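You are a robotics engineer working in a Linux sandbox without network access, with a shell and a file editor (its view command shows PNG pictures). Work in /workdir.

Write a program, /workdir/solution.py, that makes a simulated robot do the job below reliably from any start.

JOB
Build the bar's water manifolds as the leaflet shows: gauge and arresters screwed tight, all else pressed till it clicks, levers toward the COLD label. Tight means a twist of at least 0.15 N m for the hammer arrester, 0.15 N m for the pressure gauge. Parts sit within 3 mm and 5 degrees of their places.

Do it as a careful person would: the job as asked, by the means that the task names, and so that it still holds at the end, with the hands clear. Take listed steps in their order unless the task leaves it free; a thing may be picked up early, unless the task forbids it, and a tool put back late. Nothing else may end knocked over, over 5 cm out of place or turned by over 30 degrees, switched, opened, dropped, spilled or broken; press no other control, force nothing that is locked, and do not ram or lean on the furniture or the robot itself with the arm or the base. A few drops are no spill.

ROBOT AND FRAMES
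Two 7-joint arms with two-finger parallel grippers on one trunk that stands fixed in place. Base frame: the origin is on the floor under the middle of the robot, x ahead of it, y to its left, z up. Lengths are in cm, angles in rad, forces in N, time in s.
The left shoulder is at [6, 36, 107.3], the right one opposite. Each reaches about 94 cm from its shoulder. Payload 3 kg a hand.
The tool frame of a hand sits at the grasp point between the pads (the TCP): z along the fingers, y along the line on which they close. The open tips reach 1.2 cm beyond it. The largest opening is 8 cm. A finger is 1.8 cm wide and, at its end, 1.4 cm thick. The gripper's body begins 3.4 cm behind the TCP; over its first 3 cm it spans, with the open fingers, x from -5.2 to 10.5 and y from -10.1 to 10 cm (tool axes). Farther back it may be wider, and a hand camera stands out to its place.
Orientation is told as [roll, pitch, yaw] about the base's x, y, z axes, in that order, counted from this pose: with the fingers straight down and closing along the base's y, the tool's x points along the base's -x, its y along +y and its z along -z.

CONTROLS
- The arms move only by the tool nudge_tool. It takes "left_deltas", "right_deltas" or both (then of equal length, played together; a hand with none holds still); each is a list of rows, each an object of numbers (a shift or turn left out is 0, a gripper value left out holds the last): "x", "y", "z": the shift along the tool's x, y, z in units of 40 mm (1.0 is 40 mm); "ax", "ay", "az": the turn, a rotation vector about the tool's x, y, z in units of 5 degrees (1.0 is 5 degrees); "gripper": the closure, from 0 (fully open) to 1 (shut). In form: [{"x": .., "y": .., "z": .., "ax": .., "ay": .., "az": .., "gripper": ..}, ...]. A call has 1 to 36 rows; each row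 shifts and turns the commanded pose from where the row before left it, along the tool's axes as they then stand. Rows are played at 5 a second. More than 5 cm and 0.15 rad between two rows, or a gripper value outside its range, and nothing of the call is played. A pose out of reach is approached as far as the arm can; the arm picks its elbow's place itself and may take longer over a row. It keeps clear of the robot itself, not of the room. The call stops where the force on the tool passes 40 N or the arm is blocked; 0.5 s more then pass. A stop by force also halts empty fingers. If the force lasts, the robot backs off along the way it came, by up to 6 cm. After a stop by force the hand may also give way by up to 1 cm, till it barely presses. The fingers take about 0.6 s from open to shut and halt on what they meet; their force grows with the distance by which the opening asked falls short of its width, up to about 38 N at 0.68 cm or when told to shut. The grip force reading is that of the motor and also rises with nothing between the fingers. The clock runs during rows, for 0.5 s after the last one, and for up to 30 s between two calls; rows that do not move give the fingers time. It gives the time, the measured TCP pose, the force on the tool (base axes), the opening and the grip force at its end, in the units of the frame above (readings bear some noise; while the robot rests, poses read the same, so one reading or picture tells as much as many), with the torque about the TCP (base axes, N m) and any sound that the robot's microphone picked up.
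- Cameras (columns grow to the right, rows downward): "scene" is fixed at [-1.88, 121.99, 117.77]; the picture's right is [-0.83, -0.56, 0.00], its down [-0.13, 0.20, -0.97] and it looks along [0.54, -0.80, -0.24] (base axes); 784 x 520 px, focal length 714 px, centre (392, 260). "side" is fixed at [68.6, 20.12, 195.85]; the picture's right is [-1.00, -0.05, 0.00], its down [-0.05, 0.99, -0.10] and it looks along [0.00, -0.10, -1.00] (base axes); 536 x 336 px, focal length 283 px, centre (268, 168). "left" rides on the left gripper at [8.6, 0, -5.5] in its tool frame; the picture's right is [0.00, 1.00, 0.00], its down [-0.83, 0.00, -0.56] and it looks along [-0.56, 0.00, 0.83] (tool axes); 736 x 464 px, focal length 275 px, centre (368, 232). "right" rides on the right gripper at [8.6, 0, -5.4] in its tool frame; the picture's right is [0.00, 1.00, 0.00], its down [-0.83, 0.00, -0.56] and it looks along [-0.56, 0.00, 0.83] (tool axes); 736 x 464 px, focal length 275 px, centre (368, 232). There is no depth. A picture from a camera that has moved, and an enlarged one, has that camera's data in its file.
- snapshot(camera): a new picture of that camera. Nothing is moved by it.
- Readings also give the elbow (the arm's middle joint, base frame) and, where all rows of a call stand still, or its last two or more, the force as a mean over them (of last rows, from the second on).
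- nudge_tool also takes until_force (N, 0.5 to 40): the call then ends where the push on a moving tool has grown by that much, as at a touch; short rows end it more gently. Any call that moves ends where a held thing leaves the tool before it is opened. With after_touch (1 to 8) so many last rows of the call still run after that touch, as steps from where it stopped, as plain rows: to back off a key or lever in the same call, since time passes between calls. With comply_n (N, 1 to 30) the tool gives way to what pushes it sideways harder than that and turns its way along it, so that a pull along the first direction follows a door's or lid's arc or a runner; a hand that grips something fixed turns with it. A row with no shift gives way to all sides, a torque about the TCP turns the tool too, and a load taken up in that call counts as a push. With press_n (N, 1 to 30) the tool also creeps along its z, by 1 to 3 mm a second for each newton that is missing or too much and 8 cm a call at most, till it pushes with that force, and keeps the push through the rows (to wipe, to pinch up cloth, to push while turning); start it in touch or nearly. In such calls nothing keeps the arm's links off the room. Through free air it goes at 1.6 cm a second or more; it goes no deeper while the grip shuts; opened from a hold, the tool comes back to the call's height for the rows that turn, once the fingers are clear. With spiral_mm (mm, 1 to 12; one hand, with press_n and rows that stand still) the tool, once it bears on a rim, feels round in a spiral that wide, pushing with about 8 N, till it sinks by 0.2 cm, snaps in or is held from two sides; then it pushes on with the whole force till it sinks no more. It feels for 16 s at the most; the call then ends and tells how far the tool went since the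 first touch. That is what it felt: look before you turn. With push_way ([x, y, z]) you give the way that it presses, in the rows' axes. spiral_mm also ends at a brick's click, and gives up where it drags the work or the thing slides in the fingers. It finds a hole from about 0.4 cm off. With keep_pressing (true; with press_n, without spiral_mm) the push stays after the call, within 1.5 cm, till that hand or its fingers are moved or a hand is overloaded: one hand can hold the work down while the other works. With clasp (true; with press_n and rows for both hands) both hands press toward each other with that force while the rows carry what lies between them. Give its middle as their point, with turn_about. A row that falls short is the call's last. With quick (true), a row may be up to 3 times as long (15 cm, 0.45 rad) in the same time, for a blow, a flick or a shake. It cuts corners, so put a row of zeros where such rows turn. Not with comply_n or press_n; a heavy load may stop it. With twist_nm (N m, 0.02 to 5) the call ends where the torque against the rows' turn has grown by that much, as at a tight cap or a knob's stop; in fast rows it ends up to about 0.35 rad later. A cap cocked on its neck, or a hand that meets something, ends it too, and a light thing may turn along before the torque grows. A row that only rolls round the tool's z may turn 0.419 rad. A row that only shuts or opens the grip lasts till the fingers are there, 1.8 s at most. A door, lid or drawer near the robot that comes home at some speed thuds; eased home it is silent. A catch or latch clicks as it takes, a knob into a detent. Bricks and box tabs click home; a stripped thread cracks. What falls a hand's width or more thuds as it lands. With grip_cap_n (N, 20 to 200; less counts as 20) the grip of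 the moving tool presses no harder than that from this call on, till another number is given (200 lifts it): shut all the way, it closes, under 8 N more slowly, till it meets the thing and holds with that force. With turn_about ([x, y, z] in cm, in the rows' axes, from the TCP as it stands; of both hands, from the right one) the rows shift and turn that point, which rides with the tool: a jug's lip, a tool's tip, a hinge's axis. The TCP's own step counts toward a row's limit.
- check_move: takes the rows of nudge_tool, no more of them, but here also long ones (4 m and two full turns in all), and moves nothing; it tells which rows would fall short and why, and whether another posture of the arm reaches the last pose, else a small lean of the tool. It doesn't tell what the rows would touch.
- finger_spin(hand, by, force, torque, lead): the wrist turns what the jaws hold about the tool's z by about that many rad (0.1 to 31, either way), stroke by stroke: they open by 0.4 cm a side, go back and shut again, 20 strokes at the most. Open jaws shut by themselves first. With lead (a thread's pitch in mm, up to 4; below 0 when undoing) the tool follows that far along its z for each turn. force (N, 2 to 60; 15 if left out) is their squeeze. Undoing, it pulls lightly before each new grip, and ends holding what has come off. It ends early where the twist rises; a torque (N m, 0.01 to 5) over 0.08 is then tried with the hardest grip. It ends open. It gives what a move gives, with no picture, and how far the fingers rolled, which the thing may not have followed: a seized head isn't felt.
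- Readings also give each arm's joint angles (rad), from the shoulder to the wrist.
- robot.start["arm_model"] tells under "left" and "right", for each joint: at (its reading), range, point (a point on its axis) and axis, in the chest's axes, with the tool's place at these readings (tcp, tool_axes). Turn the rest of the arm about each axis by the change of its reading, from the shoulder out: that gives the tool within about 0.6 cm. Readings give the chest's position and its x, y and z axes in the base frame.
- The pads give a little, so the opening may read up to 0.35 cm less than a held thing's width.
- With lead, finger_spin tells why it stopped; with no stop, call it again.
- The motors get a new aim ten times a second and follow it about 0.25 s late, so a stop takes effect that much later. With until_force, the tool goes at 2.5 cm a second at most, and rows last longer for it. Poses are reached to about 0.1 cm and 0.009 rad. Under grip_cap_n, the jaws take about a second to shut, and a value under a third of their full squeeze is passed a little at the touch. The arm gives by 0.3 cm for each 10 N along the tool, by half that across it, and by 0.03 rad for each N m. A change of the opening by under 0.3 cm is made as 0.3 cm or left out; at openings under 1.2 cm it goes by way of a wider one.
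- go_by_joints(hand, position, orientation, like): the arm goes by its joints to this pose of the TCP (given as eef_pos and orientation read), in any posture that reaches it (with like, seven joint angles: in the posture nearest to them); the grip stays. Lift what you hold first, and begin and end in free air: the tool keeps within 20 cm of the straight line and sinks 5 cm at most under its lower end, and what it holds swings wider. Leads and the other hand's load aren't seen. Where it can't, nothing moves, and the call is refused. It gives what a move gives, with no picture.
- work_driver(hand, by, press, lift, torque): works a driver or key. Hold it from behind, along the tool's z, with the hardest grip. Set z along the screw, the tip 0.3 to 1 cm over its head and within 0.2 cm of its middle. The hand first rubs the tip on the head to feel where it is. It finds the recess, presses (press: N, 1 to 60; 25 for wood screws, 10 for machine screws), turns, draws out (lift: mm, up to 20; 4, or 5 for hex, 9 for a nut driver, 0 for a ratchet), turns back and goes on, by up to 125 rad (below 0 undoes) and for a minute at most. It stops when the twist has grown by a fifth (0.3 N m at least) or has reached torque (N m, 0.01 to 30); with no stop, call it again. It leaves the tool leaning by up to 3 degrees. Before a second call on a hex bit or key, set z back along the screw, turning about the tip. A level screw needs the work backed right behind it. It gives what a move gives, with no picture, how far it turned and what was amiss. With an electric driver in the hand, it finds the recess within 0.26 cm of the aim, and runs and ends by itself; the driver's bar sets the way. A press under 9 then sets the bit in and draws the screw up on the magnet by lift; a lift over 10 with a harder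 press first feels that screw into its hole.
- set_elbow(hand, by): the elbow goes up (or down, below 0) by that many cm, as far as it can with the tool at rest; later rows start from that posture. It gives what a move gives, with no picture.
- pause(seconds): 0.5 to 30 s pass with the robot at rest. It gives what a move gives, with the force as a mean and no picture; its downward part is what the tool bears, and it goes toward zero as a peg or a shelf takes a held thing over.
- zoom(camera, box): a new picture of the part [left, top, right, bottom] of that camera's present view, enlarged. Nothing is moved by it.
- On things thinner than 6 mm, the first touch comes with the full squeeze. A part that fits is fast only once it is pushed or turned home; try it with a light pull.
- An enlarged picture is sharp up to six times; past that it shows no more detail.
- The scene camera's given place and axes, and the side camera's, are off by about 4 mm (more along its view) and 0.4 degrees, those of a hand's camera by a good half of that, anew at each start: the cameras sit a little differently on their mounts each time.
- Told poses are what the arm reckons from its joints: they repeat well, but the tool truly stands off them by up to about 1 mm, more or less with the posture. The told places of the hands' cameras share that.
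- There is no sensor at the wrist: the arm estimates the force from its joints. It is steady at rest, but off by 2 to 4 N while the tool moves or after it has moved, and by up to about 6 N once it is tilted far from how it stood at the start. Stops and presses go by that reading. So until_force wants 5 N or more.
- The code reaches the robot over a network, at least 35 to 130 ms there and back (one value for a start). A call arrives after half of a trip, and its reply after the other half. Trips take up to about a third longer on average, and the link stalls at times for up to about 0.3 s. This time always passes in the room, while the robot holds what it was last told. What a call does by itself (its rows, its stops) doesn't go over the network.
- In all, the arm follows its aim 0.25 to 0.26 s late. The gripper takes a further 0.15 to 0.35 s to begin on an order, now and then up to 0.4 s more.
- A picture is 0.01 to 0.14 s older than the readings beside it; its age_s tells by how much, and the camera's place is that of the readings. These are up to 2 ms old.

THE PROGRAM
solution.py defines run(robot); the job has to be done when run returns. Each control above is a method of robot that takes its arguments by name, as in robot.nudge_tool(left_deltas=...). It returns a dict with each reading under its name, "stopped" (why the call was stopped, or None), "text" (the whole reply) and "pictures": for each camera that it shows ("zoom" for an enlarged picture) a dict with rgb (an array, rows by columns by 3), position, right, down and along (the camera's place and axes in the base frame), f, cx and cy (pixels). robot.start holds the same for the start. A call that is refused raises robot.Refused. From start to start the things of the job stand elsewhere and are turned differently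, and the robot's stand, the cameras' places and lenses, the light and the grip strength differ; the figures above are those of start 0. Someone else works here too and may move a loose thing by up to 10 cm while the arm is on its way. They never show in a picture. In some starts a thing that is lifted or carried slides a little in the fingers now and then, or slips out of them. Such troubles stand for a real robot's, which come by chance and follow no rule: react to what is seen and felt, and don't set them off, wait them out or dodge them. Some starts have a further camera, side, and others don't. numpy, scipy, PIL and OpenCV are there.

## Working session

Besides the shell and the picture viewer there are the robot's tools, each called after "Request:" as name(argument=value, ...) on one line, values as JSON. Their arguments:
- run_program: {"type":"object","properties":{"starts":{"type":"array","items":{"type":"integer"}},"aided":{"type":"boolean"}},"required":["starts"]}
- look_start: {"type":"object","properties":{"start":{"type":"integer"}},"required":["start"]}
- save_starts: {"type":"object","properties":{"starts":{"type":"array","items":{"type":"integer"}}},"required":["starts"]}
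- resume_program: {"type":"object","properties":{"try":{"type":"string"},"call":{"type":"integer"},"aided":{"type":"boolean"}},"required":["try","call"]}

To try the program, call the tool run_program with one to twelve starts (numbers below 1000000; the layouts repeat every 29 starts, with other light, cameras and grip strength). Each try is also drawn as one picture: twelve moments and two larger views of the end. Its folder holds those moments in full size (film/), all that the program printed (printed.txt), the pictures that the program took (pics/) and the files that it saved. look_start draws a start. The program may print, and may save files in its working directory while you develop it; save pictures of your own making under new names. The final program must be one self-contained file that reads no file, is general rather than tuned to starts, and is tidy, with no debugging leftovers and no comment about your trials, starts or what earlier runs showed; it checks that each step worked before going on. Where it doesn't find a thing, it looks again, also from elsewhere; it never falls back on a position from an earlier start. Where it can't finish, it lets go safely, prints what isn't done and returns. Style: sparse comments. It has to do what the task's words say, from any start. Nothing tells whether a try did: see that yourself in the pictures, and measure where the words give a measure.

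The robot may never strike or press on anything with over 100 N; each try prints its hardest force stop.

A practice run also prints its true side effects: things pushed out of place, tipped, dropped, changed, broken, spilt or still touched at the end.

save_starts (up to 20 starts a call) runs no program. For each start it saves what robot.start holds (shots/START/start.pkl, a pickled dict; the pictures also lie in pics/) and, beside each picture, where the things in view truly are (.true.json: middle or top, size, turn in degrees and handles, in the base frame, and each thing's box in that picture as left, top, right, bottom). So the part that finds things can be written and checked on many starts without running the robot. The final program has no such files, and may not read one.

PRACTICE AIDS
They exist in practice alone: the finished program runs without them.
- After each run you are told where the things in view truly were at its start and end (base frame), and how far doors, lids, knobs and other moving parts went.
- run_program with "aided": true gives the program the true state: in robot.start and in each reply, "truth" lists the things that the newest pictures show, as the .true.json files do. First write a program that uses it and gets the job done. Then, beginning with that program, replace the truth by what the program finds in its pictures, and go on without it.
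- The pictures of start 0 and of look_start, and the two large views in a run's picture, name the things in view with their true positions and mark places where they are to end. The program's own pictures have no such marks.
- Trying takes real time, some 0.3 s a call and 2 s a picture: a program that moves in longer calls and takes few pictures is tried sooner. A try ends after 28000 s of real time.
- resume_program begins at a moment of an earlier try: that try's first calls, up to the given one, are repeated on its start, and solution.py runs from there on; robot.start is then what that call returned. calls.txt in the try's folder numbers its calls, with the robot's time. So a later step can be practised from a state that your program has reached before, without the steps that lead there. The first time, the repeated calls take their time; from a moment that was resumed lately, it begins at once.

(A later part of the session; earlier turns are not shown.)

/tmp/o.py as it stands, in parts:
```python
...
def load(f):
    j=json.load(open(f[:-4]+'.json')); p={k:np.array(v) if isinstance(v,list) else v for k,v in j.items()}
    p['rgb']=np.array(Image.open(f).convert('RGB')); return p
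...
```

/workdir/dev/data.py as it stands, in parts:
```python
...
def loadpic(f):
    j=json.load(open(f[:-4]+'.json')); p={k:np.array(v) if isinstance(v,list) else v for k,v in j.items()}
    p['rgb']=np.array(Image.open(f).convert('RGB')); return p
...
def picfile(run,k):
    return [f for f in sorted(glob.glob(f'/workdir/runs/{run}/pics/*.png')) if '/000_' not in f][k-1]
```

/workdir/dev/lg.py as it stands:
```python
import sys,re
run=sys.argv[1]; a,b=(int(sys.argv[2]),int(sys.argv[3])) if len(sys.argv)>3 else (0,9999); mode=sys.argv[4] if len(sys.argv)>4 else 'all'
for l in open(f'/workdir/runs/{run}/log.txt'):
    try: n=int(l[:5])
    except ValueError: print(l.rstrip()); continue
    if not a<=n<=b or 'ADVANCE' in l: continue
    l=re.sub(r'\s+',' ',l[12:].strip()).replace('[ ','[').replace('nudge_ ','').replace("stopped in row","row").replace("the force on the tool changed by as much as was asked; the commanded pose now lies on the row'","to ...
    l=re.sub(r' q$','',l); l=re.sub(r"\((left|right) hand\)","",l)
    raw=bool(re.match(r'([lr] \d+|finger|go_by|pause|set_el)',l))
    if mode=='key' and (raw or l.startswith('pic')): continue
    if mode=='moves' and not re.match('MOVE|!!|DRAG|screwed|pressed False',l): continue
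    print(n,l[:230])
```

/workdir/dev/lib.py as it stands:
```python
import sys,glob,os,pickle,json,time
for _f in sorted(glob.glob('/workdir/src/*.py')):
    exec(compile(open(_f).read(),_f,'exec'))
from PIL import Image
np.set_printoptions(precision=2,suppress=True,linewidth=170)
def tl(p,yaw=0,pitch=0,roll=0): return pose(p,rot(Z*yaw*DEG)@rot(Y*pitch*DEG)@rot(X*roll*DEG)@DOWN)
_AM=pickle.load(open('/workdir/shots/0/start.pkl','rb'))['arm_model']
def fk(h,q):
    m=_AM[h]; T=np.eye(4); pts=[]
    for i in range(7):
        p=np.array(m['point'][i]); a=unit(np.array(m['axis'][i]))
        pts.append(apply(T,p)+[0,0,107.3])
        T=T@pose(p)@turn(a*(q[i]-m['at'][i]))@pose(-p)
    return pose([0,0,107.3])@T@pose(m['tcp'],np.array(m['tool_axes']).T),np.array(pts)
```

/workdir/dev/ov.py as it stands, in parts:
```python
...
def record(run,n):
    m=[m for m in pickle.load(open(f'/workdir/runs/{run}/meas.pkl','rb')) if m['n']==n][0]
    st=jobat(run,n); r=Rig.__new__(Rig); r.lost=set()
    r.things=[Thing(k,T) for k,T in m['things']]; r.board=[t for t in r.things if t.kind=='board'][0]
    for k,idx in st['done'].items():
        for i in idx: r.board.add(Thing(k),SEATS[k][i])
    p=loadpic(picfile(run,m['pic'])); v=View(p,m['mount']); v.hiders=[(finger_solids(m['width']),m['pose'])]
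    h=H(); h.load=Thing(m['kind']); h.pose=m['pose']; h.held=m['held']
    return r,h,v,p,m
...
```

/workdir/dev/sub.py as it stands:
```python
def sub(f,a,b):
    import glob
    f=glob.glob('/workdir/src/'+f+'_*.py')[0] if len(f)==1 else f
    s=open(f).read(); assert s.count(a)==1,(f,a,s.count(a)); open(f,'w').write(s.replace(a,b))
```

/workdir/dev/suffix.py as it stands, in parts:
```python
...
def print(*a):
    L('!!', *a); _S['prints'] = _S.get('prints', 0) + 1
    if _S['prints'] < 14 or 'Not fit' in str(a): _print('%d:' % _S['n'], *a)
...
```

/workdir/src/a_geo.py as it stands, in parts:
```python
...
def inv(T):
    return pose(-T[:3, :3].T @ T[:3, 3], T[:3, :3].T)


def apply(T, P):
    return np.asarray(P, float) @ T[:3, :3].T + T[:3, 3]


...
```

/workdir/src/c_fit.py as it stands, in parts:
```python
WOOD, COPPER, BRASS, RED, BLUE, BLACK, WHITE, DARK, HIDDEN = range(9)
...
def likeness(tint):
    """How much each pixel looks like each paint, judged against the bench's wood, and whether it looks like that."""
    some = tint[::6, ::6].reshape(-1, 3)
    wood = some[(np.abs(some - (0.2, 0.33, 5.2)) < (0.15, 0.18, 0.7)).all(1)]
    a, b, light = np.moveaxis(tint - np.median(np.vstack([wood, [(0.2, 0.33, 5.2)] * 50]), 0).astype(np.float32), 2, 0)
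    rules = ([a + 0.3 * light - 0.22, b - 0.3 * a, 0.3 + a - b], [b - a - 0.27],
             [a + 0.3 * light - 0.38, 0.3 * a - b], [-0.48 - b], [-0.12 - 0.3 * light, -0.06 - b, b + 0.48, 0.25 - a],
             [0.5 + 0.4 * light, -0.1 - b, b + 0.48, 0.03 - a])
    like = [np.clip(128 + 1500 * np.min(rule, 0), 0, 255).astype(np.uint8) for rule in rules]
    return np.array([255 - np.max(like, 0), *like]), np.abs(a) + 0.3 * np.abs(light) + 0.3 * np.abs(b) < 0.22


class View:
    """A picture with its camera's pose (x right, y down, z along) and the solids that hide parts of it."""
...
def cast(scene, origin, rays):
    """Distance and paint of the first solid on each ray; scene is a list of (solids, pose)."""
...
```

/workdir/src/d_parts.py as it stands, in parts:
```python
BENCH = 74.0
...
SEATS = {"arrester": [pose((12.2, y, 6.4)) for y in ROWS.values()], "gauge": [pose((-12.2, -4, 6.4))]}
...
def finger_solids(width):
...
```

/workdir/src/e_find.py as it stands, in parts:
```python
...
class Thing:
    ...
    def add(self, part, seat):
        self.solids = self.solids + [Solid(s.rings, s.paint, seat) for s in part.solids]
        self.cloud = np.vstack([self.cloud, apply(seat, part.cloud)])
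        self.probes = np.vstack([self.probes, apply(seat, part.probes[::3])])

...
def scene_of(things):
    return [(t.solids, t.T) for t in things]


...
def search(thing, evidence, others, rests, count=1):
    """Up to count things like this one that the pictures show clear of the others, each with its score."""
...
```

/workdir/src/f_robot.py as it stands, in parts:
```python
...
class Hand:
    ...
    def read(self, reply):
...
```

```bash
cd /workdir; python dev/lg.py 025_start7 20 200 key | cut -c1-220 | head -90; grep -n "STOP" runs/025_start7/log.txt | grep -v touch | cut -c1-260
```

```text
31 find gauge [1.12, 0.6, 0.54, 0.6] [[51.8, -32.9, 76.2]]
31 find arrester [1.11, 1.13, 0.5, 0.43, 0.41] [[86.6, -26.3, 75.3], [92.1, -49.1, 75.3]]
31 find cold valve [1.12, 1.09, 1.1, 0.65, 0.5, 0.63] [[61.8, 36.3, 75.2], [49.9, 43.7, 75.2], [53.4, 9.7, 75.2]]
31 find hot valve [1.11, 1.09, 1.11, 0.57, 0.55, 0.49] [[64.8, 23.9, 75.2], [49.7, 23.9, 75.2], [50.2, 30.5, 75.2]]
31 mounts [(array([-0.21, 0.08, 0.11]), array([0.19, 0.1 , 0.06])), (array([0.06, -0.04, 0.39]), array([-0.09, -0.22, -0.35]))]
31 MOVE right arrester [86.57 -26.28 75.28] -> [56. -42. 74.] lean 21>70 skew 0 cost 9.4
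34 locate arrester [0.98] [86.5 -26.32 75.28] moved [-0.11 -0.05 0. ] 0.5 TRUE [0.04 0.06 0.02] tilt 90/90
40 in hand 0.74x61 [0.11 -0.04 0.02] [0.19 0.08 -0.61] TRUE [0.04 0. -0.1 ] tilt 0/0
42 lower: height 0.13
44 MOVE right arrester [92.12 -49.13 75.28] -> [60. -50. 74.] lean 48>42 skew -52 cost 14.2
46 locate arrester [1.1] [92.11 -49.09 75.28] moved [0. 0.03 0. ] 0.3 TRUE [-36.07 7.25 2.82] tilt 0/90
53 in hand 0.66x119 [-0.29 -0.07 -0.02] [-0.18 0.01 1.38] TRUE [-3.62 8.05 -3.13] tilt 0/1
55 lower: height -0.06
57 MOVE right cold manifold [54.74 -9.35 76.47] -> [68.22 -3.74 75.8 ] lean 0>0 skew 0 cost 0.0
59 locate cold manifold [1.02] [54.73 -9.35 76.47] moved [-0.01 0. 0. ] 0.0 TRUE [0.07 0.05 0. ] tilt 0/0
65 in hand 0.74x452 [-0.02 -0.05 -0.04] [-0.07 -0.27 -0.37] TRUE [0.01 0.06 0.01] tilt 0/0
65 locate board [1.32] [72.21 -3.73 74.93] moved [-0.01 0.01 0. ] 0.0 TRUE [-0.02 0.04 0.05] tilt 0/0
67 lower: height 0.08
67 entered: height 0.08 off [0.06 0.05]
71 !! the cold manifold has to go the other way round
73 in hand 0.62x459 0.74x458 0.78x461 [0.01 -0.01 -0.09] [0.01 -0.93 -0.07] TRUE [-0.04 0.05 -0. ] tilt 0/1
75 lower: height 0.02
77 MOVE right cold manifold [58.12 -25.96 76.47] -> [68.22 -3.73 75.8 ] lean 0>0 skew 0 cost 0.4
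79 locate cold manifold [1.0] [58.04 -26.06 76.47] moved [-0.08 -0.1 0. ] 0.4 TRUE [0.06 0.06 0. ] tilt 0/0
85 in hand 0.75x445 [0. -0.05 -0. ] [0.13 -0.2 0.06] TRUE [0.03 0.01 0.03] tilt 0/0
85 locate board [1.35] [72.2 -3.73 74.93] moved [-0.01 -0.01 0. ] 0.0 TRUE [-0.01 0.05 0.05] tilt 0/0
87 lower: height 0.15
87 entered: height 0.15 off [0.1 0.05]
90 pressed True height 0.01
92 MOVE left hot manifold [83.44 23.7 75.8 ] -> [56.83 -23.09 74. ] lean 30>60 skew 0 cost 6.2
95 locate hot manifold [1.17] [83.43 23.65 75.8 ] moved [0. -0.05 0. ] 0.1 TRUE [0.08 0.03 0. ] tilt 90/90
101 in hand 0.77x318 [0.07 -0.04 0.01] [0.34 0.05 -0.41] TRUE [-0.03 -0.03 0.03] tilt 0/0
103 lower: height -0.01
105 MOVE right hot manifold [56.04 -19.98 76.49] -> [76.21 -3.76 75.8 ] lean 0>0 skew 0 cost 0.7
108 locate hot manifold [1.12] [56. -20.06 76.49] moved [-0.03 -0.08 0. ] 0.1 TRUE [0.02 -0.01 0. ] tilt 0/0
114 in hand 0.73x394 [0.06 -0.05 -0.01] [-0. -0.07 0.51] TRUE [0.06 0.03 0.05] tilt 0/0
114 locate board [1.23] [71.23 -3.73 75.72] moved [-0.02 0. 0. ] 0.0 TRUE [0.02 0.05 0.05] tilt 0/0
116 lower: height 0.14
116 entered: height 0.14 off [-0.01 0.07]
119 pressed True height 0.02
121 MOVE left cold valve [53.43 9.69 75.18] -> [73.81 29.81 75.25] lean 0>0 skew 0 cost 8.6
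125 locate cold valve [1.14] [53.46 9.74 75.18] moved [0.03 0.05 0. ] 0.2 TRUE [0.01 0.02 0. ] tilt 90/90
131 in hand 0.88x110 [0.03 -0.02 0.01] [-0.02 0.04 -0.03] TRUE [0.06 0.04 -0.05] tilt 90/90
133 lower: height -0.02
135 DRAG [-8. 2. 0.]
137 locate board [1.1] [72.16 -4.26 76.13] moved [0.13 -0.01 0. ] 0.0 TRUE [-0.02 0.06 0.05] tilt 0/0
144 locate board [1.17] [64.51 -2.29 76. ] moved [0.32 -0.11 0. ] 1.4 TRUE [-0.08 -0.01 0.17] tilt 0/0
144 MOVE right arrester [60.13 -49.86 77.93] -> [60.42 -13.9 80.3 ] lean 0>0 skew 0 cost 0.0
147 locate arrester [0.86] [60.31 -49.98 77.93] moved [0.18 -0.13 0. ] 0.0 TRUE [-4.31 7.98 0. ] tilt 0/0
153 in hand 0.53x95 0.67x97 [0.01 -0.04 0.09] [0.19 0.25 -0.02] TRUE [-4.63 -28.06 -9.04] tilt 0/1
153 locate board [1.14] [64.45 -2.24 76. ] moved [-0.06 0.05 0. ] 0.1 TRUE [-0.01 -0.06 0.17] tilt 0/0
155 lower: height 1.25
156 entered: height 0.75 off [0.11 -0.07]
158 screwed height 0.25
160 MOVE right gauge [51.76 -32.92 76.25] -> [60.9 10.54 80.3 ] lean 0>0 skew 0 cost 0.0
164 locate gauge [0.07, 0.92, 1.04, 0.48, 0.5] [58.46 -33.99 76.25] moved [6.7 -1.07 -0. ] 0.0 TRUE none
164 !! the gauge has been moved
164 MOVE right gauge [58.46 -33.99 76.25] -> [60.9 10.54 80.3 ] lean 0>0 skew 0 cost 0.0
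166 locate arrester [0.61, 0.84, 0.58] [62.25 -48.2 75.28] moved [6.47 -10.17 1.28] 90.0 TRUE [-6.24 6.03 2.82] tilt 0/90
166 locate gauge [1.17] [59.05 -34.22 76.25] moved [0.58 -0.23 0. ] 0.0 TRUE none
172 in hand 0.60x111 0.58x108 0.61x110 0.47x99 [0.01 -0.05 0.02] [-0.08 0.13 -0.09] TRUE none
172 locate board [1.13] [64.37 -2.81 76.33] moved [0.09 -0.11 0. ] 0.4 TRUE [-0. 0.05 0.17] tilt 0/0
174 lower: height 0.88
174 entered: height 0.88 off [-0.02 -0.02]
176 screwed height 0.24
178 MOVE right arrester [62.25 -48.2 75.28] -> [54.03 -53.41 75.28] lean 0>0 skew 0 cost 4.1
180 locate arrester [0.0, 0.59, 0.74] [51.31 -35.41 75.28] moved [-14.75 18.33 0. ] 117.7 TRUE [4.54 -6.52 2.82] tilt 0/90
180 !! the arrester has been moved
180 MOVE right arrester [51.31 -35.41 75.28] -> [56. -40. 74.] lean 36>54 skew 0 cost 2.9
182 locate arrester [0.0, 0.74, 0.69] [57.38 -44.44 75.28] moved [11.53 -14.1 0. ] 142.8 TRUE [-1.3 2.29 2.82] tilt 0/90
182 !! the arrester has been moved
182 MOVE right arrester [57.38 -44.44 75.28] -> [58. -44. 74.] lean 36>54 skew 0 cost 3.5
184 locate arrester [0.18, 0.35, 0.44, 0.29, 0.3] LOST [57.38 -44.44 75.28] moved [0. 0. 0.] 0.0 TRUE [-1.3 2.29 2.82] tilt 0/90
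184 !! the arrester is not where it was
188 locate arrester [0.89, 0.33] [56.03 -42.09 77.93] moved [-3.23 5.81 -1.28] 90.0 TRUE [-0.03 0.09 0. ] tilt 0/0
188 MOVE right arrester [56.03 -42.09 77.93] -> [68.37 -14.16 80.25] lean 0>0 skew 0 cost 0.0
190 locate arrester [0.54] LOST [56.03 -42.09 77.93] moved [0. 0. 0.] 0.0 TRUE [-0.03 0.09 0. ] tilt 0/0
190 !! the arrester is not where it was
194 locate arrester [0.92, 0.36] [56.04 -42.08 77.93] moved [0.01 0.01 0. ] 0.0 TRUE [-0.04 0.08 0. ] tilt 0/0
194 MOVE right arrester [56.04 -42.08 77.93] -> [68.37 -14.16 80.25] lean 0>0 skew 0 cost 0.0
196 locate arrester [0.98] [55.99 -42.08 77.93] moved [-0.04 0. 0. ] 0.0 TRUE [0.01 0.08 0. ] tilt 0/0
56:  42  109.2       nudge_ r 7 {'until_force': 5} [56.35, -42.78, 81.23] F [0.7, -1.2, 2.9] w 2.47 q    STOP stopped in row 6 (right hand): the force on the tool changed by as much as was asked; the commanded pose now lies on the row's line, as far along as t
74:  55  141.2       nudge_ r 7 {'until_force': 5} [60.71, -49.91, 78.63] F [0.6, 0.2, 3.6] w 2.52 q    STOP stopped in row 7 (right hand): the force on the tool changed by as much as was asked; the commanded pose now lies on the row's line, as far along as t
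92:  67  162.3       nudge_ r 10 {'until_force': 6} [68.32, -3.73, 81.19] F [0.2, -0.5, 0.1] w 1.58 q [ 0.35  0.81  0.16  1.55 -0.16  0.79 -2.56]   STOP stopped in row 10 (right hand): the force on the tool changed by as much as was asked; the commanded pose n
104:  75  177.4       nudge_ r 7 {'until_force': 5} [58.14, -26.0, 79.24] F [-0.4, 0.8, -1.4] w 1.58 q    STOP stopped in row 6 (right hand): the force on the tool changed by as much as was asked; the commanded pose now lies on the row's line, as far along as 
122:  87  204.0       nudge_ r 10 {'until_force': 6} [68.3, -3.74, 81.3] F [0.5, -0.1, -0.9] w 1.58 q [ 0.39  0.8   0.1   1.56 -0.11  0.78 -2.6 ]   STOP stopped in row 9 (right hand): the force on the tool changed by as much as was asked; the commanded pose no
145: 103  240.1       nudge_ l 6 {'until_force': 5} [55.38, -17.82, 79.47] F [-0.6, -1.2, -2.9] w 1.55 q    STOP stopped in row 6 (left hand): the force on the tool changed by as much as was asked; the commanded pose now lies on the row's line, as far along as
164: 116  274.7       nudge_ r 10 {'until_force': 6} [76.21, -9.14, 81.27] F [0.3, -0.3, -0.8] w 1.58 q [ 0.72  1.06 -0.54  1.22  0.56  1.    0.11]   STOP stopped in row 10 (right hand): the force on the tool changed by as much as was asked; the commanded pose
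188: 133  311.5       nudge_ l 6 {'until_force': 5} [71.91, 31.81, 75.41] F [-1.3, -2.4, -0.3] w 2.38 q    STOP stopped in row 6 (left hand): the force on the tool changed by as much as was asked; the commanded pose now lies on the row's line, as far along as 
220: 155  351.4       nudge_ r 13 {'until_force': 6} [60.46, -13.88, 88.24] F [-0.4, 0.1, -1.0] w 2.54 q [ 2.53 -0.73 -2.08  2.02 -0.82  0.91 -0.12]   STOP stopped in row 6 (right hand): the force on the tool changed by as much as was asked; the commanded pose
225: 158  481.6       finger r 0 {'by': 31, 'force': 25, 'torque': 0.3, 'lead': 1.75} [60.35, -13.85, 87.24] F [0.0, -0.3, 0.8] w 3.92 q   {'fingers rolled': 7.243, 'strokes': 5} STOP the twist at the wrist rose to the torque asked for
252: 174  514.3       nudge_ r 13 {'until_force': 6} [61.07, 10.5, 84.1] F [-1.3, 0.1, 0.2] w 4.57 q [ 0.39  0.86  0.4   1.44 -0.38  0.92  0.41]   STOP stopped in row 9 (right hand): the force on the tool changed by as much as was asked; the commanded pose now
256: 176  634.9       finger r 0 {'by': 31, 'force': 25, 'torque': 0.3, 'lead': 1.75} [61.13, 10.6, 83.46] F [-1.0, -1.0, 2.3] w 6.97 q   {'fingers rolled': 7.679, 'strokes': 5} STOP the twist at the wrist rose to the torque asked for
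308: 204  691.5       nudge_ r 13 {'until_force': 6} [68.3, -14.09, 87.7] F [-2.0, 0.9, 0.4] w 2.54 q [ 0.04  0.6   0.34  1.77 -0.25  0.82  1.31]   STOP stopped in row 7 (right hand): the force on the tool changed by as much as was asked; the commanded pose no
312: 206  803.6       finger r 0 {'by': 31, 'force': 25, 'torque': 0.3, 'lead': 1.75} [68.41, -14.15, 87.09] F [-0.9, 0.5, 0.2] w 3.94 q   {'fingers rolled': 8.133, 'strokes': 5} STOP the twist at the wrist rose to the torque asked for
330: 219  832.1       nudge_ l 7 {'until_force': 5} [58.6, 28.13, 80.28] F [0.4, -0.2, 1.0] w 2.38 q    STOP stopped in row 6 (left hand): the force on the tool changed by as much as was asked; the commanded pose now lies on the row's line, as far along as th
348: 231  853.6       nudge_ l 17 {'until_force': 6} [69.03, 3.5, 87.01] F [1.2, -3.4, -0.4] w 2.5 q [ 0.84  0.79 -0.46  1.5   0.4   0.96  0.2 ]   STOP stopped in row 9 (left hand): the force on the tool changed by as much as was asked; the commanded pose now 
370: 246  888.0       nudge_ r 6 {'until_force': 5} [54.66, -26.05, 80.33] F [-0.1, 0.9, 1.7] w 2.38 q    STOP stopped in row 6 (right hand): the force on the tool changed by as much as was asked; the commanded pose now lies on the row's line, as far along as 
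388: 258  907.5       nudge_ r 17 {'until_force': 6} [68.78, -2.0, 87.63] F [-2.1, -0.3, 0.1] w 2.5 q [ 0.12  0.8   0.49  1.48 -0.42  0.97  0.23]   STOP stopped in row 6 (right hand): the force on the tool changed by as much as was asked; the commanded pose no
412: 275  947.5       nudge_ l 7 {'until_force': 5} [62.63, 26.1, 80.39] F [0.4, -1.0, 1.4] w 2.38 q    STOP stopped in row 7 (left hand): the force on the tool changed by as much as was asked; the commanded pose now lies on the row's line, as far along as th
431: 288  973.9       nudge_ l 17 {'until_force': 6} [60.98, 3.75, 87.06] F [0.8, -1.8, -0.4] w 2.5 q [ 1.16  0.66 -0.7   1.85  0.56  0.84  0.17]   STOP stopped in row 9 (left hand): the force on the tool changed by as much as was asked; the commanded pose now
453: 303 1008.9       nudge_ r 7 {'until_force': 5} [55.88, 29.49, 80.35] F [0.8, 0.0, -1.1] w 2.38 q    STOP stopped in row 7 (right hand): the force on the tool changed by as much as was asked; the commanded pose now lies on the row's line, as far along as t
476: 320 1048.2       nudge_ l 17 {'until_force': 6} [68.68, -7.45, 87.06] F [0.0, -2.2, -2.0] w 2.5 q [ 0.41  0.95  0.3   1.17 -0.27  1.07  0.17]   STOP stopped in row 9 (left hand): the force on the tool changed by as much as was asked; the commanded pose no
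497: 334 1075.1       nudge_ l 7 {'until_force': 5} [56.41, 32.46, 80.14] F [-0.2, -2.3, 2.0] w 2.38 q    STOP stopped in row 6 (left hand): the force on the tool changed by as much as was asked; the commanded pose now lies on the row's line, as far along as t
515: 346 1096.2       nudge_ l 17 {'until_force': 6} [60.85, -1.73, 87.06] F [-0.3, -2.5, 0.5] w 2.5 q [ 0.15  0.68  0.52  1.73 -0.41  0.86  0.32]   STOP stopped in row 9 (left hand): the force on the tool changed by as much as was asked; the commanded pose no
537: 361 1131.6       nudge_ l 7 {'until_force': 5} [56.46, 30.41, 80.18] F [-0.9, -1.6, 1.4] w 2.38 q    STOP stopped in row 6 (left hand): the force on the tool changed by as much as was asked; the commanded pose now lies on the row's line, as far along as t
555: 373 1152.5       nudge_ l 17 {'until_force': 6} [60.77, -7.24, 87.57] F [-0.4, -1.0, -0.6] w 2.5 q [ 0.45  0.7   0.26  1.59 -0.21  0.89  0.25]   STOP stopped in row 7 (left hand): the force on the tool changed by as much as was asked; the commanded pose n
566: 381 1168.5       nudge_ l 14  [60.98, -7.49, 87.8] F [-1.4, -0.6, 2.5] w 1.01 q [ 0.46  0.71  0.25  1.56 -0.21  0.91  0.25] HEARD snap  STOP stopped in row 14 (left hand): the force on the tool passed its limit at 42 N (the readings are from after the sto
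587: 396 1201.2       nudge_ r 18 {'until_force': 6} [60.82, -7.11, 92.34] F [-0.9, 0.5, 0.5] w 1.84 q [ 0.17  0.41  0.34  1.93 -0.19  0.84 -0.66]   STOP stopped in row 16 (right hand): the force on the tool changed by as much as was asked; the commanded pose 
609: 410 1228.6       nudge_ r 18 {'until_force': 6} [60.96, -1.65, 92.22] F [-1.9, 0.3, 0.5] w 1.84 q [ 0.18  0.51  0.43  1.8  -0.26  0.89 -1.07]   STOP stopped in row 16 (right hand): the force on the tool changed by as much as was asked; the commanded pose 
631: 424 1258.4       nudge_ r 18 {'until_force': 6} [68.65, -7.42, 92.17] F [-0.4, 0.3, 0.3] w 1.76 q [ 0.46  0.59 -0.04  1.61  0.04  0.95  1.48]   STOP stopped in row 15 (right hand): the force on the tool changed by as much as was asked; the commanded pose 
653: 438 1288.6       nudge_ r 18 {'until_force': 6} [68.89, -1.9, 92.23] F [-2.4, 0.2, 0.7] w 1.78 q [ 0.12  0.74  0.49  1.46 -0.39  1.05 -1.88]   STOP stopped in row 17 (right hand): the force on the tool changed by as much as was asked; the commanded pose n
676: 453 1317.0       nudge_ r 18 {'until_force': 6} [68.98, 3.56, 92.17] F [-0.8, 0.6, 2.0] w 1.76 q [ 0.22  0.84  0.5   1.28 -0.41  1.13 -1.83]   STOP stopped in row 15 (right hand): the force on the tool changed by as much as was asked; the commanded pose n
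699: 468 1350.0       nudge_ r 18 {'until_force': 6} [61.06, 3.79, 92.14] F [-1.0, -1.1, 1.5] w 1.76 q [ 0.61  0.56  0.02  1.66 -0.    0.93  1.71]   STOP stopped in row 18 (right hand): the force on the tool changed by as much as was asked; the commanded pose 
```

```bash
cd /workdir; cat dev/pp.py dev/data.py | head -50; python dev/pp.py 2 f 025_start7:166 182 190 196
```

```text
exec(open('/workdir/dev/data.py').read())
import re
def picat(run,n):
    for l in open(f'/workdir/runs/{run}/log.txt'):
        m=re.match(r'\s*(\d+)\s+\S+\s+pic (\d+)',l)
        if m and int(m[1])>=n: return picfile(run,int(m[2]))
if __name__=='__main__':
    cols,crop=int(sys.argv[1]),sys.argv[2]; ims=[]
    for a in sys.argv[3:]:
        if ':' in a: run,a=a.split(':')
        im=np.array(Image.open(picat(run,int(a))).convert('RGB'))
        if crop=='c': im=cv2.resize(im[90:420,218:518],None,fx=1.3,fy=1.3,interpolation=cv2.INTER_CUBIC)
        elif crop!='f': im=cv2.resize(im,None,fx=float(crop),fy=float(crop),interpolation=cv2.INTER_AREA)
        cv2.putText(im,a,(4,16),0,.55,(255,255,0),1); ims.append(im)
    while len(ims)%cols: ims.append(ims[0]*0)
    Image.fromarray(np.vstack([np.hstack(ims[i:i+cols]) for i in range(0,len(ims),cols)])).save('/tmp/a.png')
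exec(open('/workdir/dev/lib.py').read())
def loadpic(f):
    j=json.load(open(f[:-4]+'.json')); p={k:np.array(v) if isinstance(v,list) else v for k,v in j.items()}
    p['rgb']=np.array(Image.open(f).convert('RGB')); return p
SUR={int(d.split('start')[1]):d for d in glob.glob('/workdir/runs/019_*')+glob.glob('/workdir/runs/020_*')}
def survey(s):
    d=SUR[s]; log=pickle.load(open(d+'/log.pkl','rb'))
    fs=[f for f in sorted(glob.glob(d+'/pics/*.png')) if '000_' not in f]
    return [(h,T,w,loadpic(f),tr) for (h,T,w,tr),f in zip(log,fs)]
def truth(s):
    th={}
    for f in glob.glob(f'/workdir/shots/{s%29}/pics/*.true.json'):
        for t in json.load(open(f))['things']: th[(t['name'],tuple(t['centre']))]=t
    return list(th.values())
def camT(p):
    R=np.c_[p['right'],p['down'],p['along']]; u,_,vt=np.linalg.svd(R); return pose(p['position'],u@vt)
def wire(im,solids,T,view,col=(0,255,0),sc=1):
    eye=apply(inv(T),view.T[:3,3])
    for s in solids:
        fr=s.n@eye>s.d; a,b=fr[s.edges[:,2]],fr[s.edges[:,3]]
        e=s.edges[(a!=b)|(s.sharp&a&b),:2]
        uv,d=view.project(apply(T,s.v))
        for i,j in e:
            if min(d[i],d[j])>.5: cv2.line(im,tuple(((uv[i]+.5)*sc*16-8).astype(int).tolist()),tuple(((uv[j]+.5)*sc*16-8).astype(int).tolist()),col,1,cv2.LINE_AA,4)
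def picfile(run,k):
    return [f for f in sorted(glob.glob(f'/workdir/runs/{run}/pics/*.png')) if '/000_' not in f][k-1]
```

View /tmp/a.png

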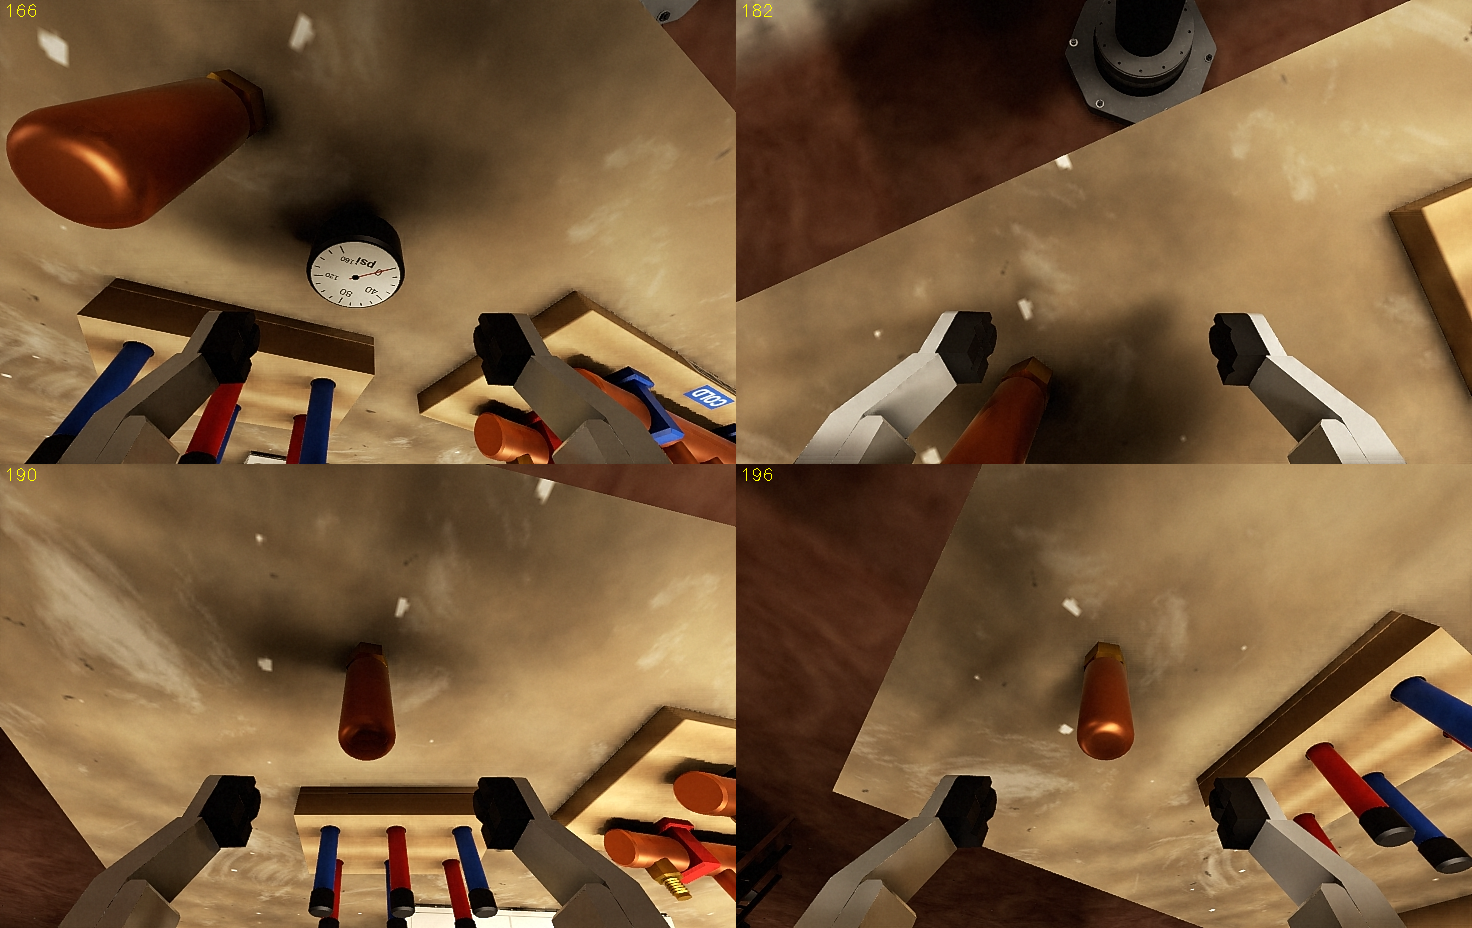

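```bash
cd /workdir; cat > dev/harvest.py <<'EOF'
exec(open('/workdir/dev/data.py').read())
import re
def takes(run):
    """(n, picfile, hand, state) for the first picture after each MOVE"""
    st=None; want=False
    for l in open(f'/workdir/runs/{run}/log.txt'):
        w=l.split()
        if len(w)<3: continue
        if w[2]=='ADVANCE': sn=int(w[0])
        if w[2] in('MOVE','DRAG'): want=True
        if w[2]=='pic' and want: want=False; yield int(w[0]),picfile(run,int(w[3])),w[4],pickle.load(open(f'/workdir/runs/{run}/state_{sn}.pkl','rb'))
def things_of(st):
    th=[Thing(k,T) for k,T,_ in st['things']]; b=[t for t in th if t.kind=='board'][0]
    for k,idx in st['done'].items():
        for i in idx: b.add(Thing(k),SEATS[k][i])
    return th
def viewof(f,hand,st,width=8):
    m,c,_=st['hands'][hand=='right']; p=loadpic(f); v=View(p,m); v.hiders=[(finger_solids(width),v.told@inv(c))]; return v,p
if __name__=='__main__':
    rng=np.random.default_rng(0); out=[]
    for ri,d in enumerate(sorted(glob.glob('/workdir/runs/02[2356789]_*')+glob.glob('/workdir/runs/03*'))):
        run=d.split('/')[-1]; txt=open(d+'/log.txt').read()
        for n,f,hand,st in takes(run):
            if re.search(r'\n\s*%d\s+\S+ !!'%n,txt): continue
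            v,p=viewof(f,hand,st); th=things_of(st)
            uv=np.stack(np.meshgrid(np.arange(0,736,3.),np.arange(0,464,3.)),-1); sh=uv.shape[:2]; uv=uv.reshape(-1,2)
            rays=v.rays(uv); dep,pa=cast(scene_of(th)+v.hiders,v.T[:3,3],rays)
            t=(BENCH-v.T[2,3])/rays[:,2]; P=v.T[:3,3]+rays*t[:,None]
            area=np.unpackbits(st['area'])[:460*740]>0 if 'area' in st else None
            onb=(t>0)&(P[:,0]>56)&(P[:,0]<95)&(abs(P[:,1])<55)
            pa[(dep==np.inf)&~onb]=HIDDEN; dep=np.where(dep==np.inf,t,dep); pa[dep>45]=HIDDEN
            im=pa.reshape(sh); ok=(ndimage.maximum_filter(im,3)==ndimage.minimum_filter(im,3)).ravel()
            some=v.tint[::6,::6].reshape(-1,3); wood=some[(np.abs(some-(0.2,0.33,5.2))<(0.15,0.18,0.7)).all(1)]
            ref=np.median(np.vstack([wood,[(0.2,0.33,5.2)]*50]),0)
            u,w=uv.astype(int).T
            for k in range(7):
                i=np.flatnonzero(ok&(pa==k)); i=rng.permutation(i)[:150 if k else 500]
                out.append(np.c_[v.tint[w[i],u[i]]-ref,np.full(len(i),k),np.full(len(i),ri),np.full(len(i),n),v.rgb[w[i],u[i]],np.tile(ref,(len(i),1))])
    D=np.vstack(out).astype(np.float32); np.save('/tmp/pix.npy',D); print(D.shape,np.bincount(D[:,3].astype(int)))
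EOF
time python dev/harvest.py
cat > /tmp/pl.py <<'EOF'
import numpy as np, cv2
from PIL import Image
D=np.load('/tmp/pix.npy'); col=np.array([(120,120,120),(255,130,0),(230,230,0),(255,0,0),(0,90,255),(0,200,0),(255,255,255)],float)
bins=[(-3,-2),(-2,-1.6),(-1.6,-1.2),(-1.2,-0.8),(-0.8,-0.4),(-0.4,0),(0,0.25),(0.25,1)]; ims=[]
for lo,hi in bins:
    im=np.zeros((400,400,3)); E=D[(D[:,2]>lo)&(D[:,2]<=hi)]
    for k in range(7):
        e=E[E[:,3]==k]; H=np.histogram2d(e[:,1],e[:,0],(200,200),((-0.8,1.4),(-0.5,1.7)))[0][::-1]
        im+=cv2.resize(np.clip(np.log1p(H)/3.5,0,1),(400,400),interpolation=0)[...,None]*col[k]
    im=np.clip(im,0,255).astype(np.uint8); s=400/2.2
    for x in np.arange(-0.4,1.7,0.2): cv2.line(im,(int((x+.5)*s),395),(int((x+.5)*s),400),(255,255,255))
    cv2.line(im,(int(.5*s),0),(int(.5*s),400),(60,60,60)); cv2.line(im,(0,int(1.4*s)),(400,int(1.4*s)),(60,60,60))
    L=(lo+hi)/2; x=int((0.22-0.3*L+.5)*s); cv2.line(im,(x,0),(x,400),(0,120,120))
    cv2.putText(im,'%g..%g'%(lo,hi),(5,15),0,.5,(255,255,255)); ims.append(im)
Image.fromarray(np.vstack([np.hstack(ims[:4]),np.hstack(ims[4:])])).save('/tmp/a.png')
EOF
python /tmp/pl.py
```

```text
(356753, 12) [170000  33623  40338  38883  36543  19259  18107]
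real	0m32.931s
user	1m3.652s
sys	0m0.437s
```

View /tmp/a.png

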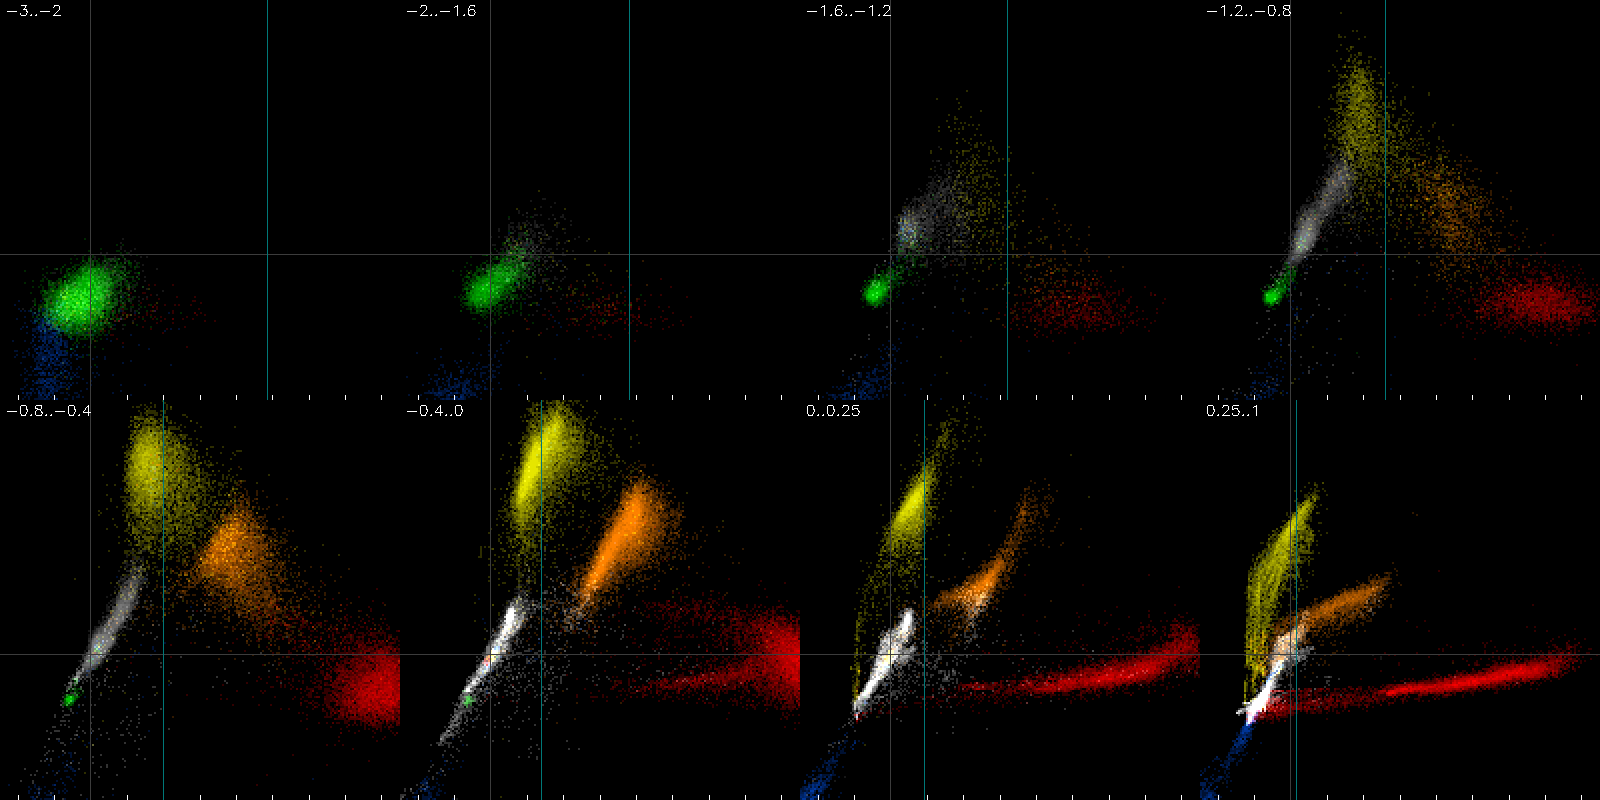

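```bash
cd /workdir; cat > /tmp/r.py <<'EOF'
import numpy as np
D=np.load('/tmp/pix.npy'); a,b,light,k=D[:,:4].T
def old(): return ([a + 0.3 * light - 0.22, b - 0.3 * a, 0.3 + a - b], [b - a - 0.27],
             [a + 0.3 * light - 0.38, 0.3 * a - b], [-0.48 - b], [-0.12 - 0.3 * light, -0.06 - b, b + 0.48, 0.25 - a],
             [0.5 + 0.4 * light, -0.1 - b, b + 0.48, 0.03 - a])
def new():
    shade=np.clip(-light-0.5,0,1); warm=a+0.3*np.maximum(light,-0.65)
    return ([warm - 0.22, b - 0.3 * a + 0.5*shade, 0.3 + a - b], [b - a - 0.27+0.3*shade, a-0.4*shade+0.25*(shade==0)+.05],
             [warm - 0.38, 0.3 * a - b-0.2*shade], [-0.48 - b], [-0.12 - 0.3 * light, -0.06 - b, b + 0.48, 0.25 - a],
             [0.5 + 0.4 * light, -0.1 - b, b + 0.48, 0.03 - a])
def new2():
    shade=np.clip(-light-0.5,0,1); warm=a+0.3*np.maximum(light,-0.65)
    return ([warm - 0.22, b - 0.3 * a + 0.5*shade, 0.3 + a - b], [np.maximum(b - a - 0.27, np.min([a-0.33,b-0.7*a,-0.2*light-0.14],0))],
             [warm - 0.38, 0.3 * a - b-0.2*shade], [-0.48 - b], [-0.12 - 0.3 * light, -0.06 - b, b + 0.48, 0.25 - a],
             [0.5 + 0.4 * light, -0.1 - b, b + 0.48, 0.03 - a])
bins=[(-3,-1.6),(-1.6,-1.2),(-1.2,-0.8),(-0.8,-0.4),(-0.4,0.25),(0.25,1)]
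for f in old,new2:
    like=[np.clip(128+1500*np.min(r,0),0,255)/255 for r in f()]; print(f.__name__)
    for c,n in enumerate('copper brass red'.split(),1):
        print(' ',n.ljust(7),' | '.join('%.2f w%.3f x%.2f'%(like[c-1][m&(k==c)].mean(),like[c-1][m&(k==0)].mean(),max(like[c-1][m&(k==o)].mean() if (m&(k==o)).sum()>20 else 0 for o in (1,2,3) if o!=c)) for lo,hi in bins for m in [(light>lo)&(light<=hi)]))
print([[int(((light>lo)&(light<=hi)&(k==c)).sum()) for lo,hi in bins] for c in (0,1,2,3)])
EOF
python /tmp/r.py 2>/dev/null
```

```text
old
  copper  0.00 w0.000 x0.00 | 0.02 w0.000 x0.08 | 0.39 w0.000 x0.21 | 0.92 w0.001 x0.11 | 0.98 w0.000 x0.01 | 0.70 w0.002 x0.00
  brass   0.00 w0.000 x0.00 | 0.05 w0.002 x0.00 | 0.49 w0.014 x0.00 | 0.88 w0.004 x0.00 | 0.97 w0.000 x0.00 | 0.87 w0.000 x0.01
  red     0.07 w0.000 x0.01 | 0.88 w0.000 x0.70 | 1.00 w0.000 x0.57 | 0.99 w0.000 x0.07 | 0.98 w0.000 x0.00 | 0.84 w0.000 x0.00
new2
  copper  0.22 w0.015 x0.27 | 0.57 w0.053 x0.62 | 0.78 w0.004 x0.39 | 0.95 w0.001 x0.11 | 0.98 w0.000 x0.01 | 0.70 w0.002 x0.00
  brass   0.00 w0.004 x0.00 | 0.34 w0.074 x0.00 | 0.75 w0.051 x0.03 | 0.91 w0.006 x0.18 | 0.97 w0.000 x0.02 | 0.87 w0.000 x0.01
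  red     0.44 w0.000 x0.19 | 1.00 w0.001 x0.86 | 1.00 w0.000 x0.42 | 0.99 w0.000 x0.06 | 0.98 w0.000 x0.00 | 0.84 w0.000 x0.00
[[1315, 2276, 6853, 16822, 129189, 13545], [76, 228, 1342, 7348, 21143, 3486], [115, 585, 2852, 8650, 21233, 6903], [342, 645, 2571, 8475, 18012, 8838]]
```

```bash
cd /workdir; cat > /tmp/e.py <<'EOF'
exec(open('/workdir/dev/sub.py').read())
sub('c','''    rules = ([a + 0.3 * light - 0.22, b - 0.3 * a, 0.3 + a - b], [b - a - 0.27],
             [a + 0.3 * light - 0.38, 0.3 * a - b], [-0.48 - b], [-0.12 - 0.3 * light, -0.06 - b, b + 0.48, 0.25 - a],
             [0.5 + 0.4 * light, -0.1 - b, b + 0.48, 0.03 - a])
''','''    shade, warm = np.clip(-0.5 - light, 0, 1), a + 0.3 * np.maximum(light, -0.65)
    rules = ([warm - 0.22, b - 0.3 * a + 0.5 * shade, 0.3 + a - b],
             [np.maximum(b - a - 0.27, np.min([a - 0.33, b - 0.7 * a, -0.14 - 0.2 * light], 0))],
             [warm - 0.38, 0.3 * a - b - 0.2 * shade], [-0.48 - b],
             [-0.12 - 0.3 * light, -0.06 - b, b + 0.48, 0.25 - a], [0.5 + 0.4 * light, -0.1 - b, b + 0.48, 0.03 - a])
''')
EOF
python /tmp/e.py; cat > /tmp/ar.py <<'EOF'
import sys; sys.argv=sys.argv[:1]
exec(open('/workdir/dev/ov.py').read().split('if __name__')[0])
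cases=[]
for d in sorted(glob.glob('/workdir/runs/02[235]_*')):
    run=d.split('/')[-1]
    for m in pickle.load(open(d+'/meas.pkl','rb')):
        if m['kind']=='arrester' and abs(m['held'][2,2])>.95 and m['pose'][2,2]<-.98:
            T=m['truth']; T=T['things'] if isinstance(T,dict) else T
            c=apply(m['pose']@m['held'],Z*4.1); tr=[x for x in T if 'arrester' in x['name'] and np.linalg.norm(c-x['centre'])<1.5]
            cases.append((run,m['n'],tr[0] if tr else None))
pickle.dump(cases,open('/tmp/cases.pkl','wb')); print(len(cases),sum(c[2] is not None for c in cases)); print([c[2] for c in cases if c[2]][0])
ims=[]
for run,n,tr in cases:
    r,h,v,p,m=record(run,n); im=cv2.resize(p['rgb'][200:290,333:403],None,fx=2.6,fy=2.6,interpolation=cv2.INTER_CUBIC)
    im=np.clip(255*(im/255.)**.7,0,255).astype(np.uint8)
    cv2.putText(im,run[1:3]+'_'+run[9:]+':%d'%n,(2,228),0,.45,(255,255,0)); ims.append(im)
while len(ims)%9: ims.append(ims[0]*0)
Image.fromarray(np.vstack([np.hstack(ims[i:i+9]) for i in range(0,len(ims),9)])).save('/tmp/a.png')
EOF
python /tmp/ar.py
```

```text
32 13
{'name': 'hammer arrester', 'centre': [48.5, 0.7, 87.5], 'size': [2.6, 2.8, 8.2], 'yaw': -65.0, 'tilt': 0, 'foot_top_z': [83.3, 91.6]}
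```

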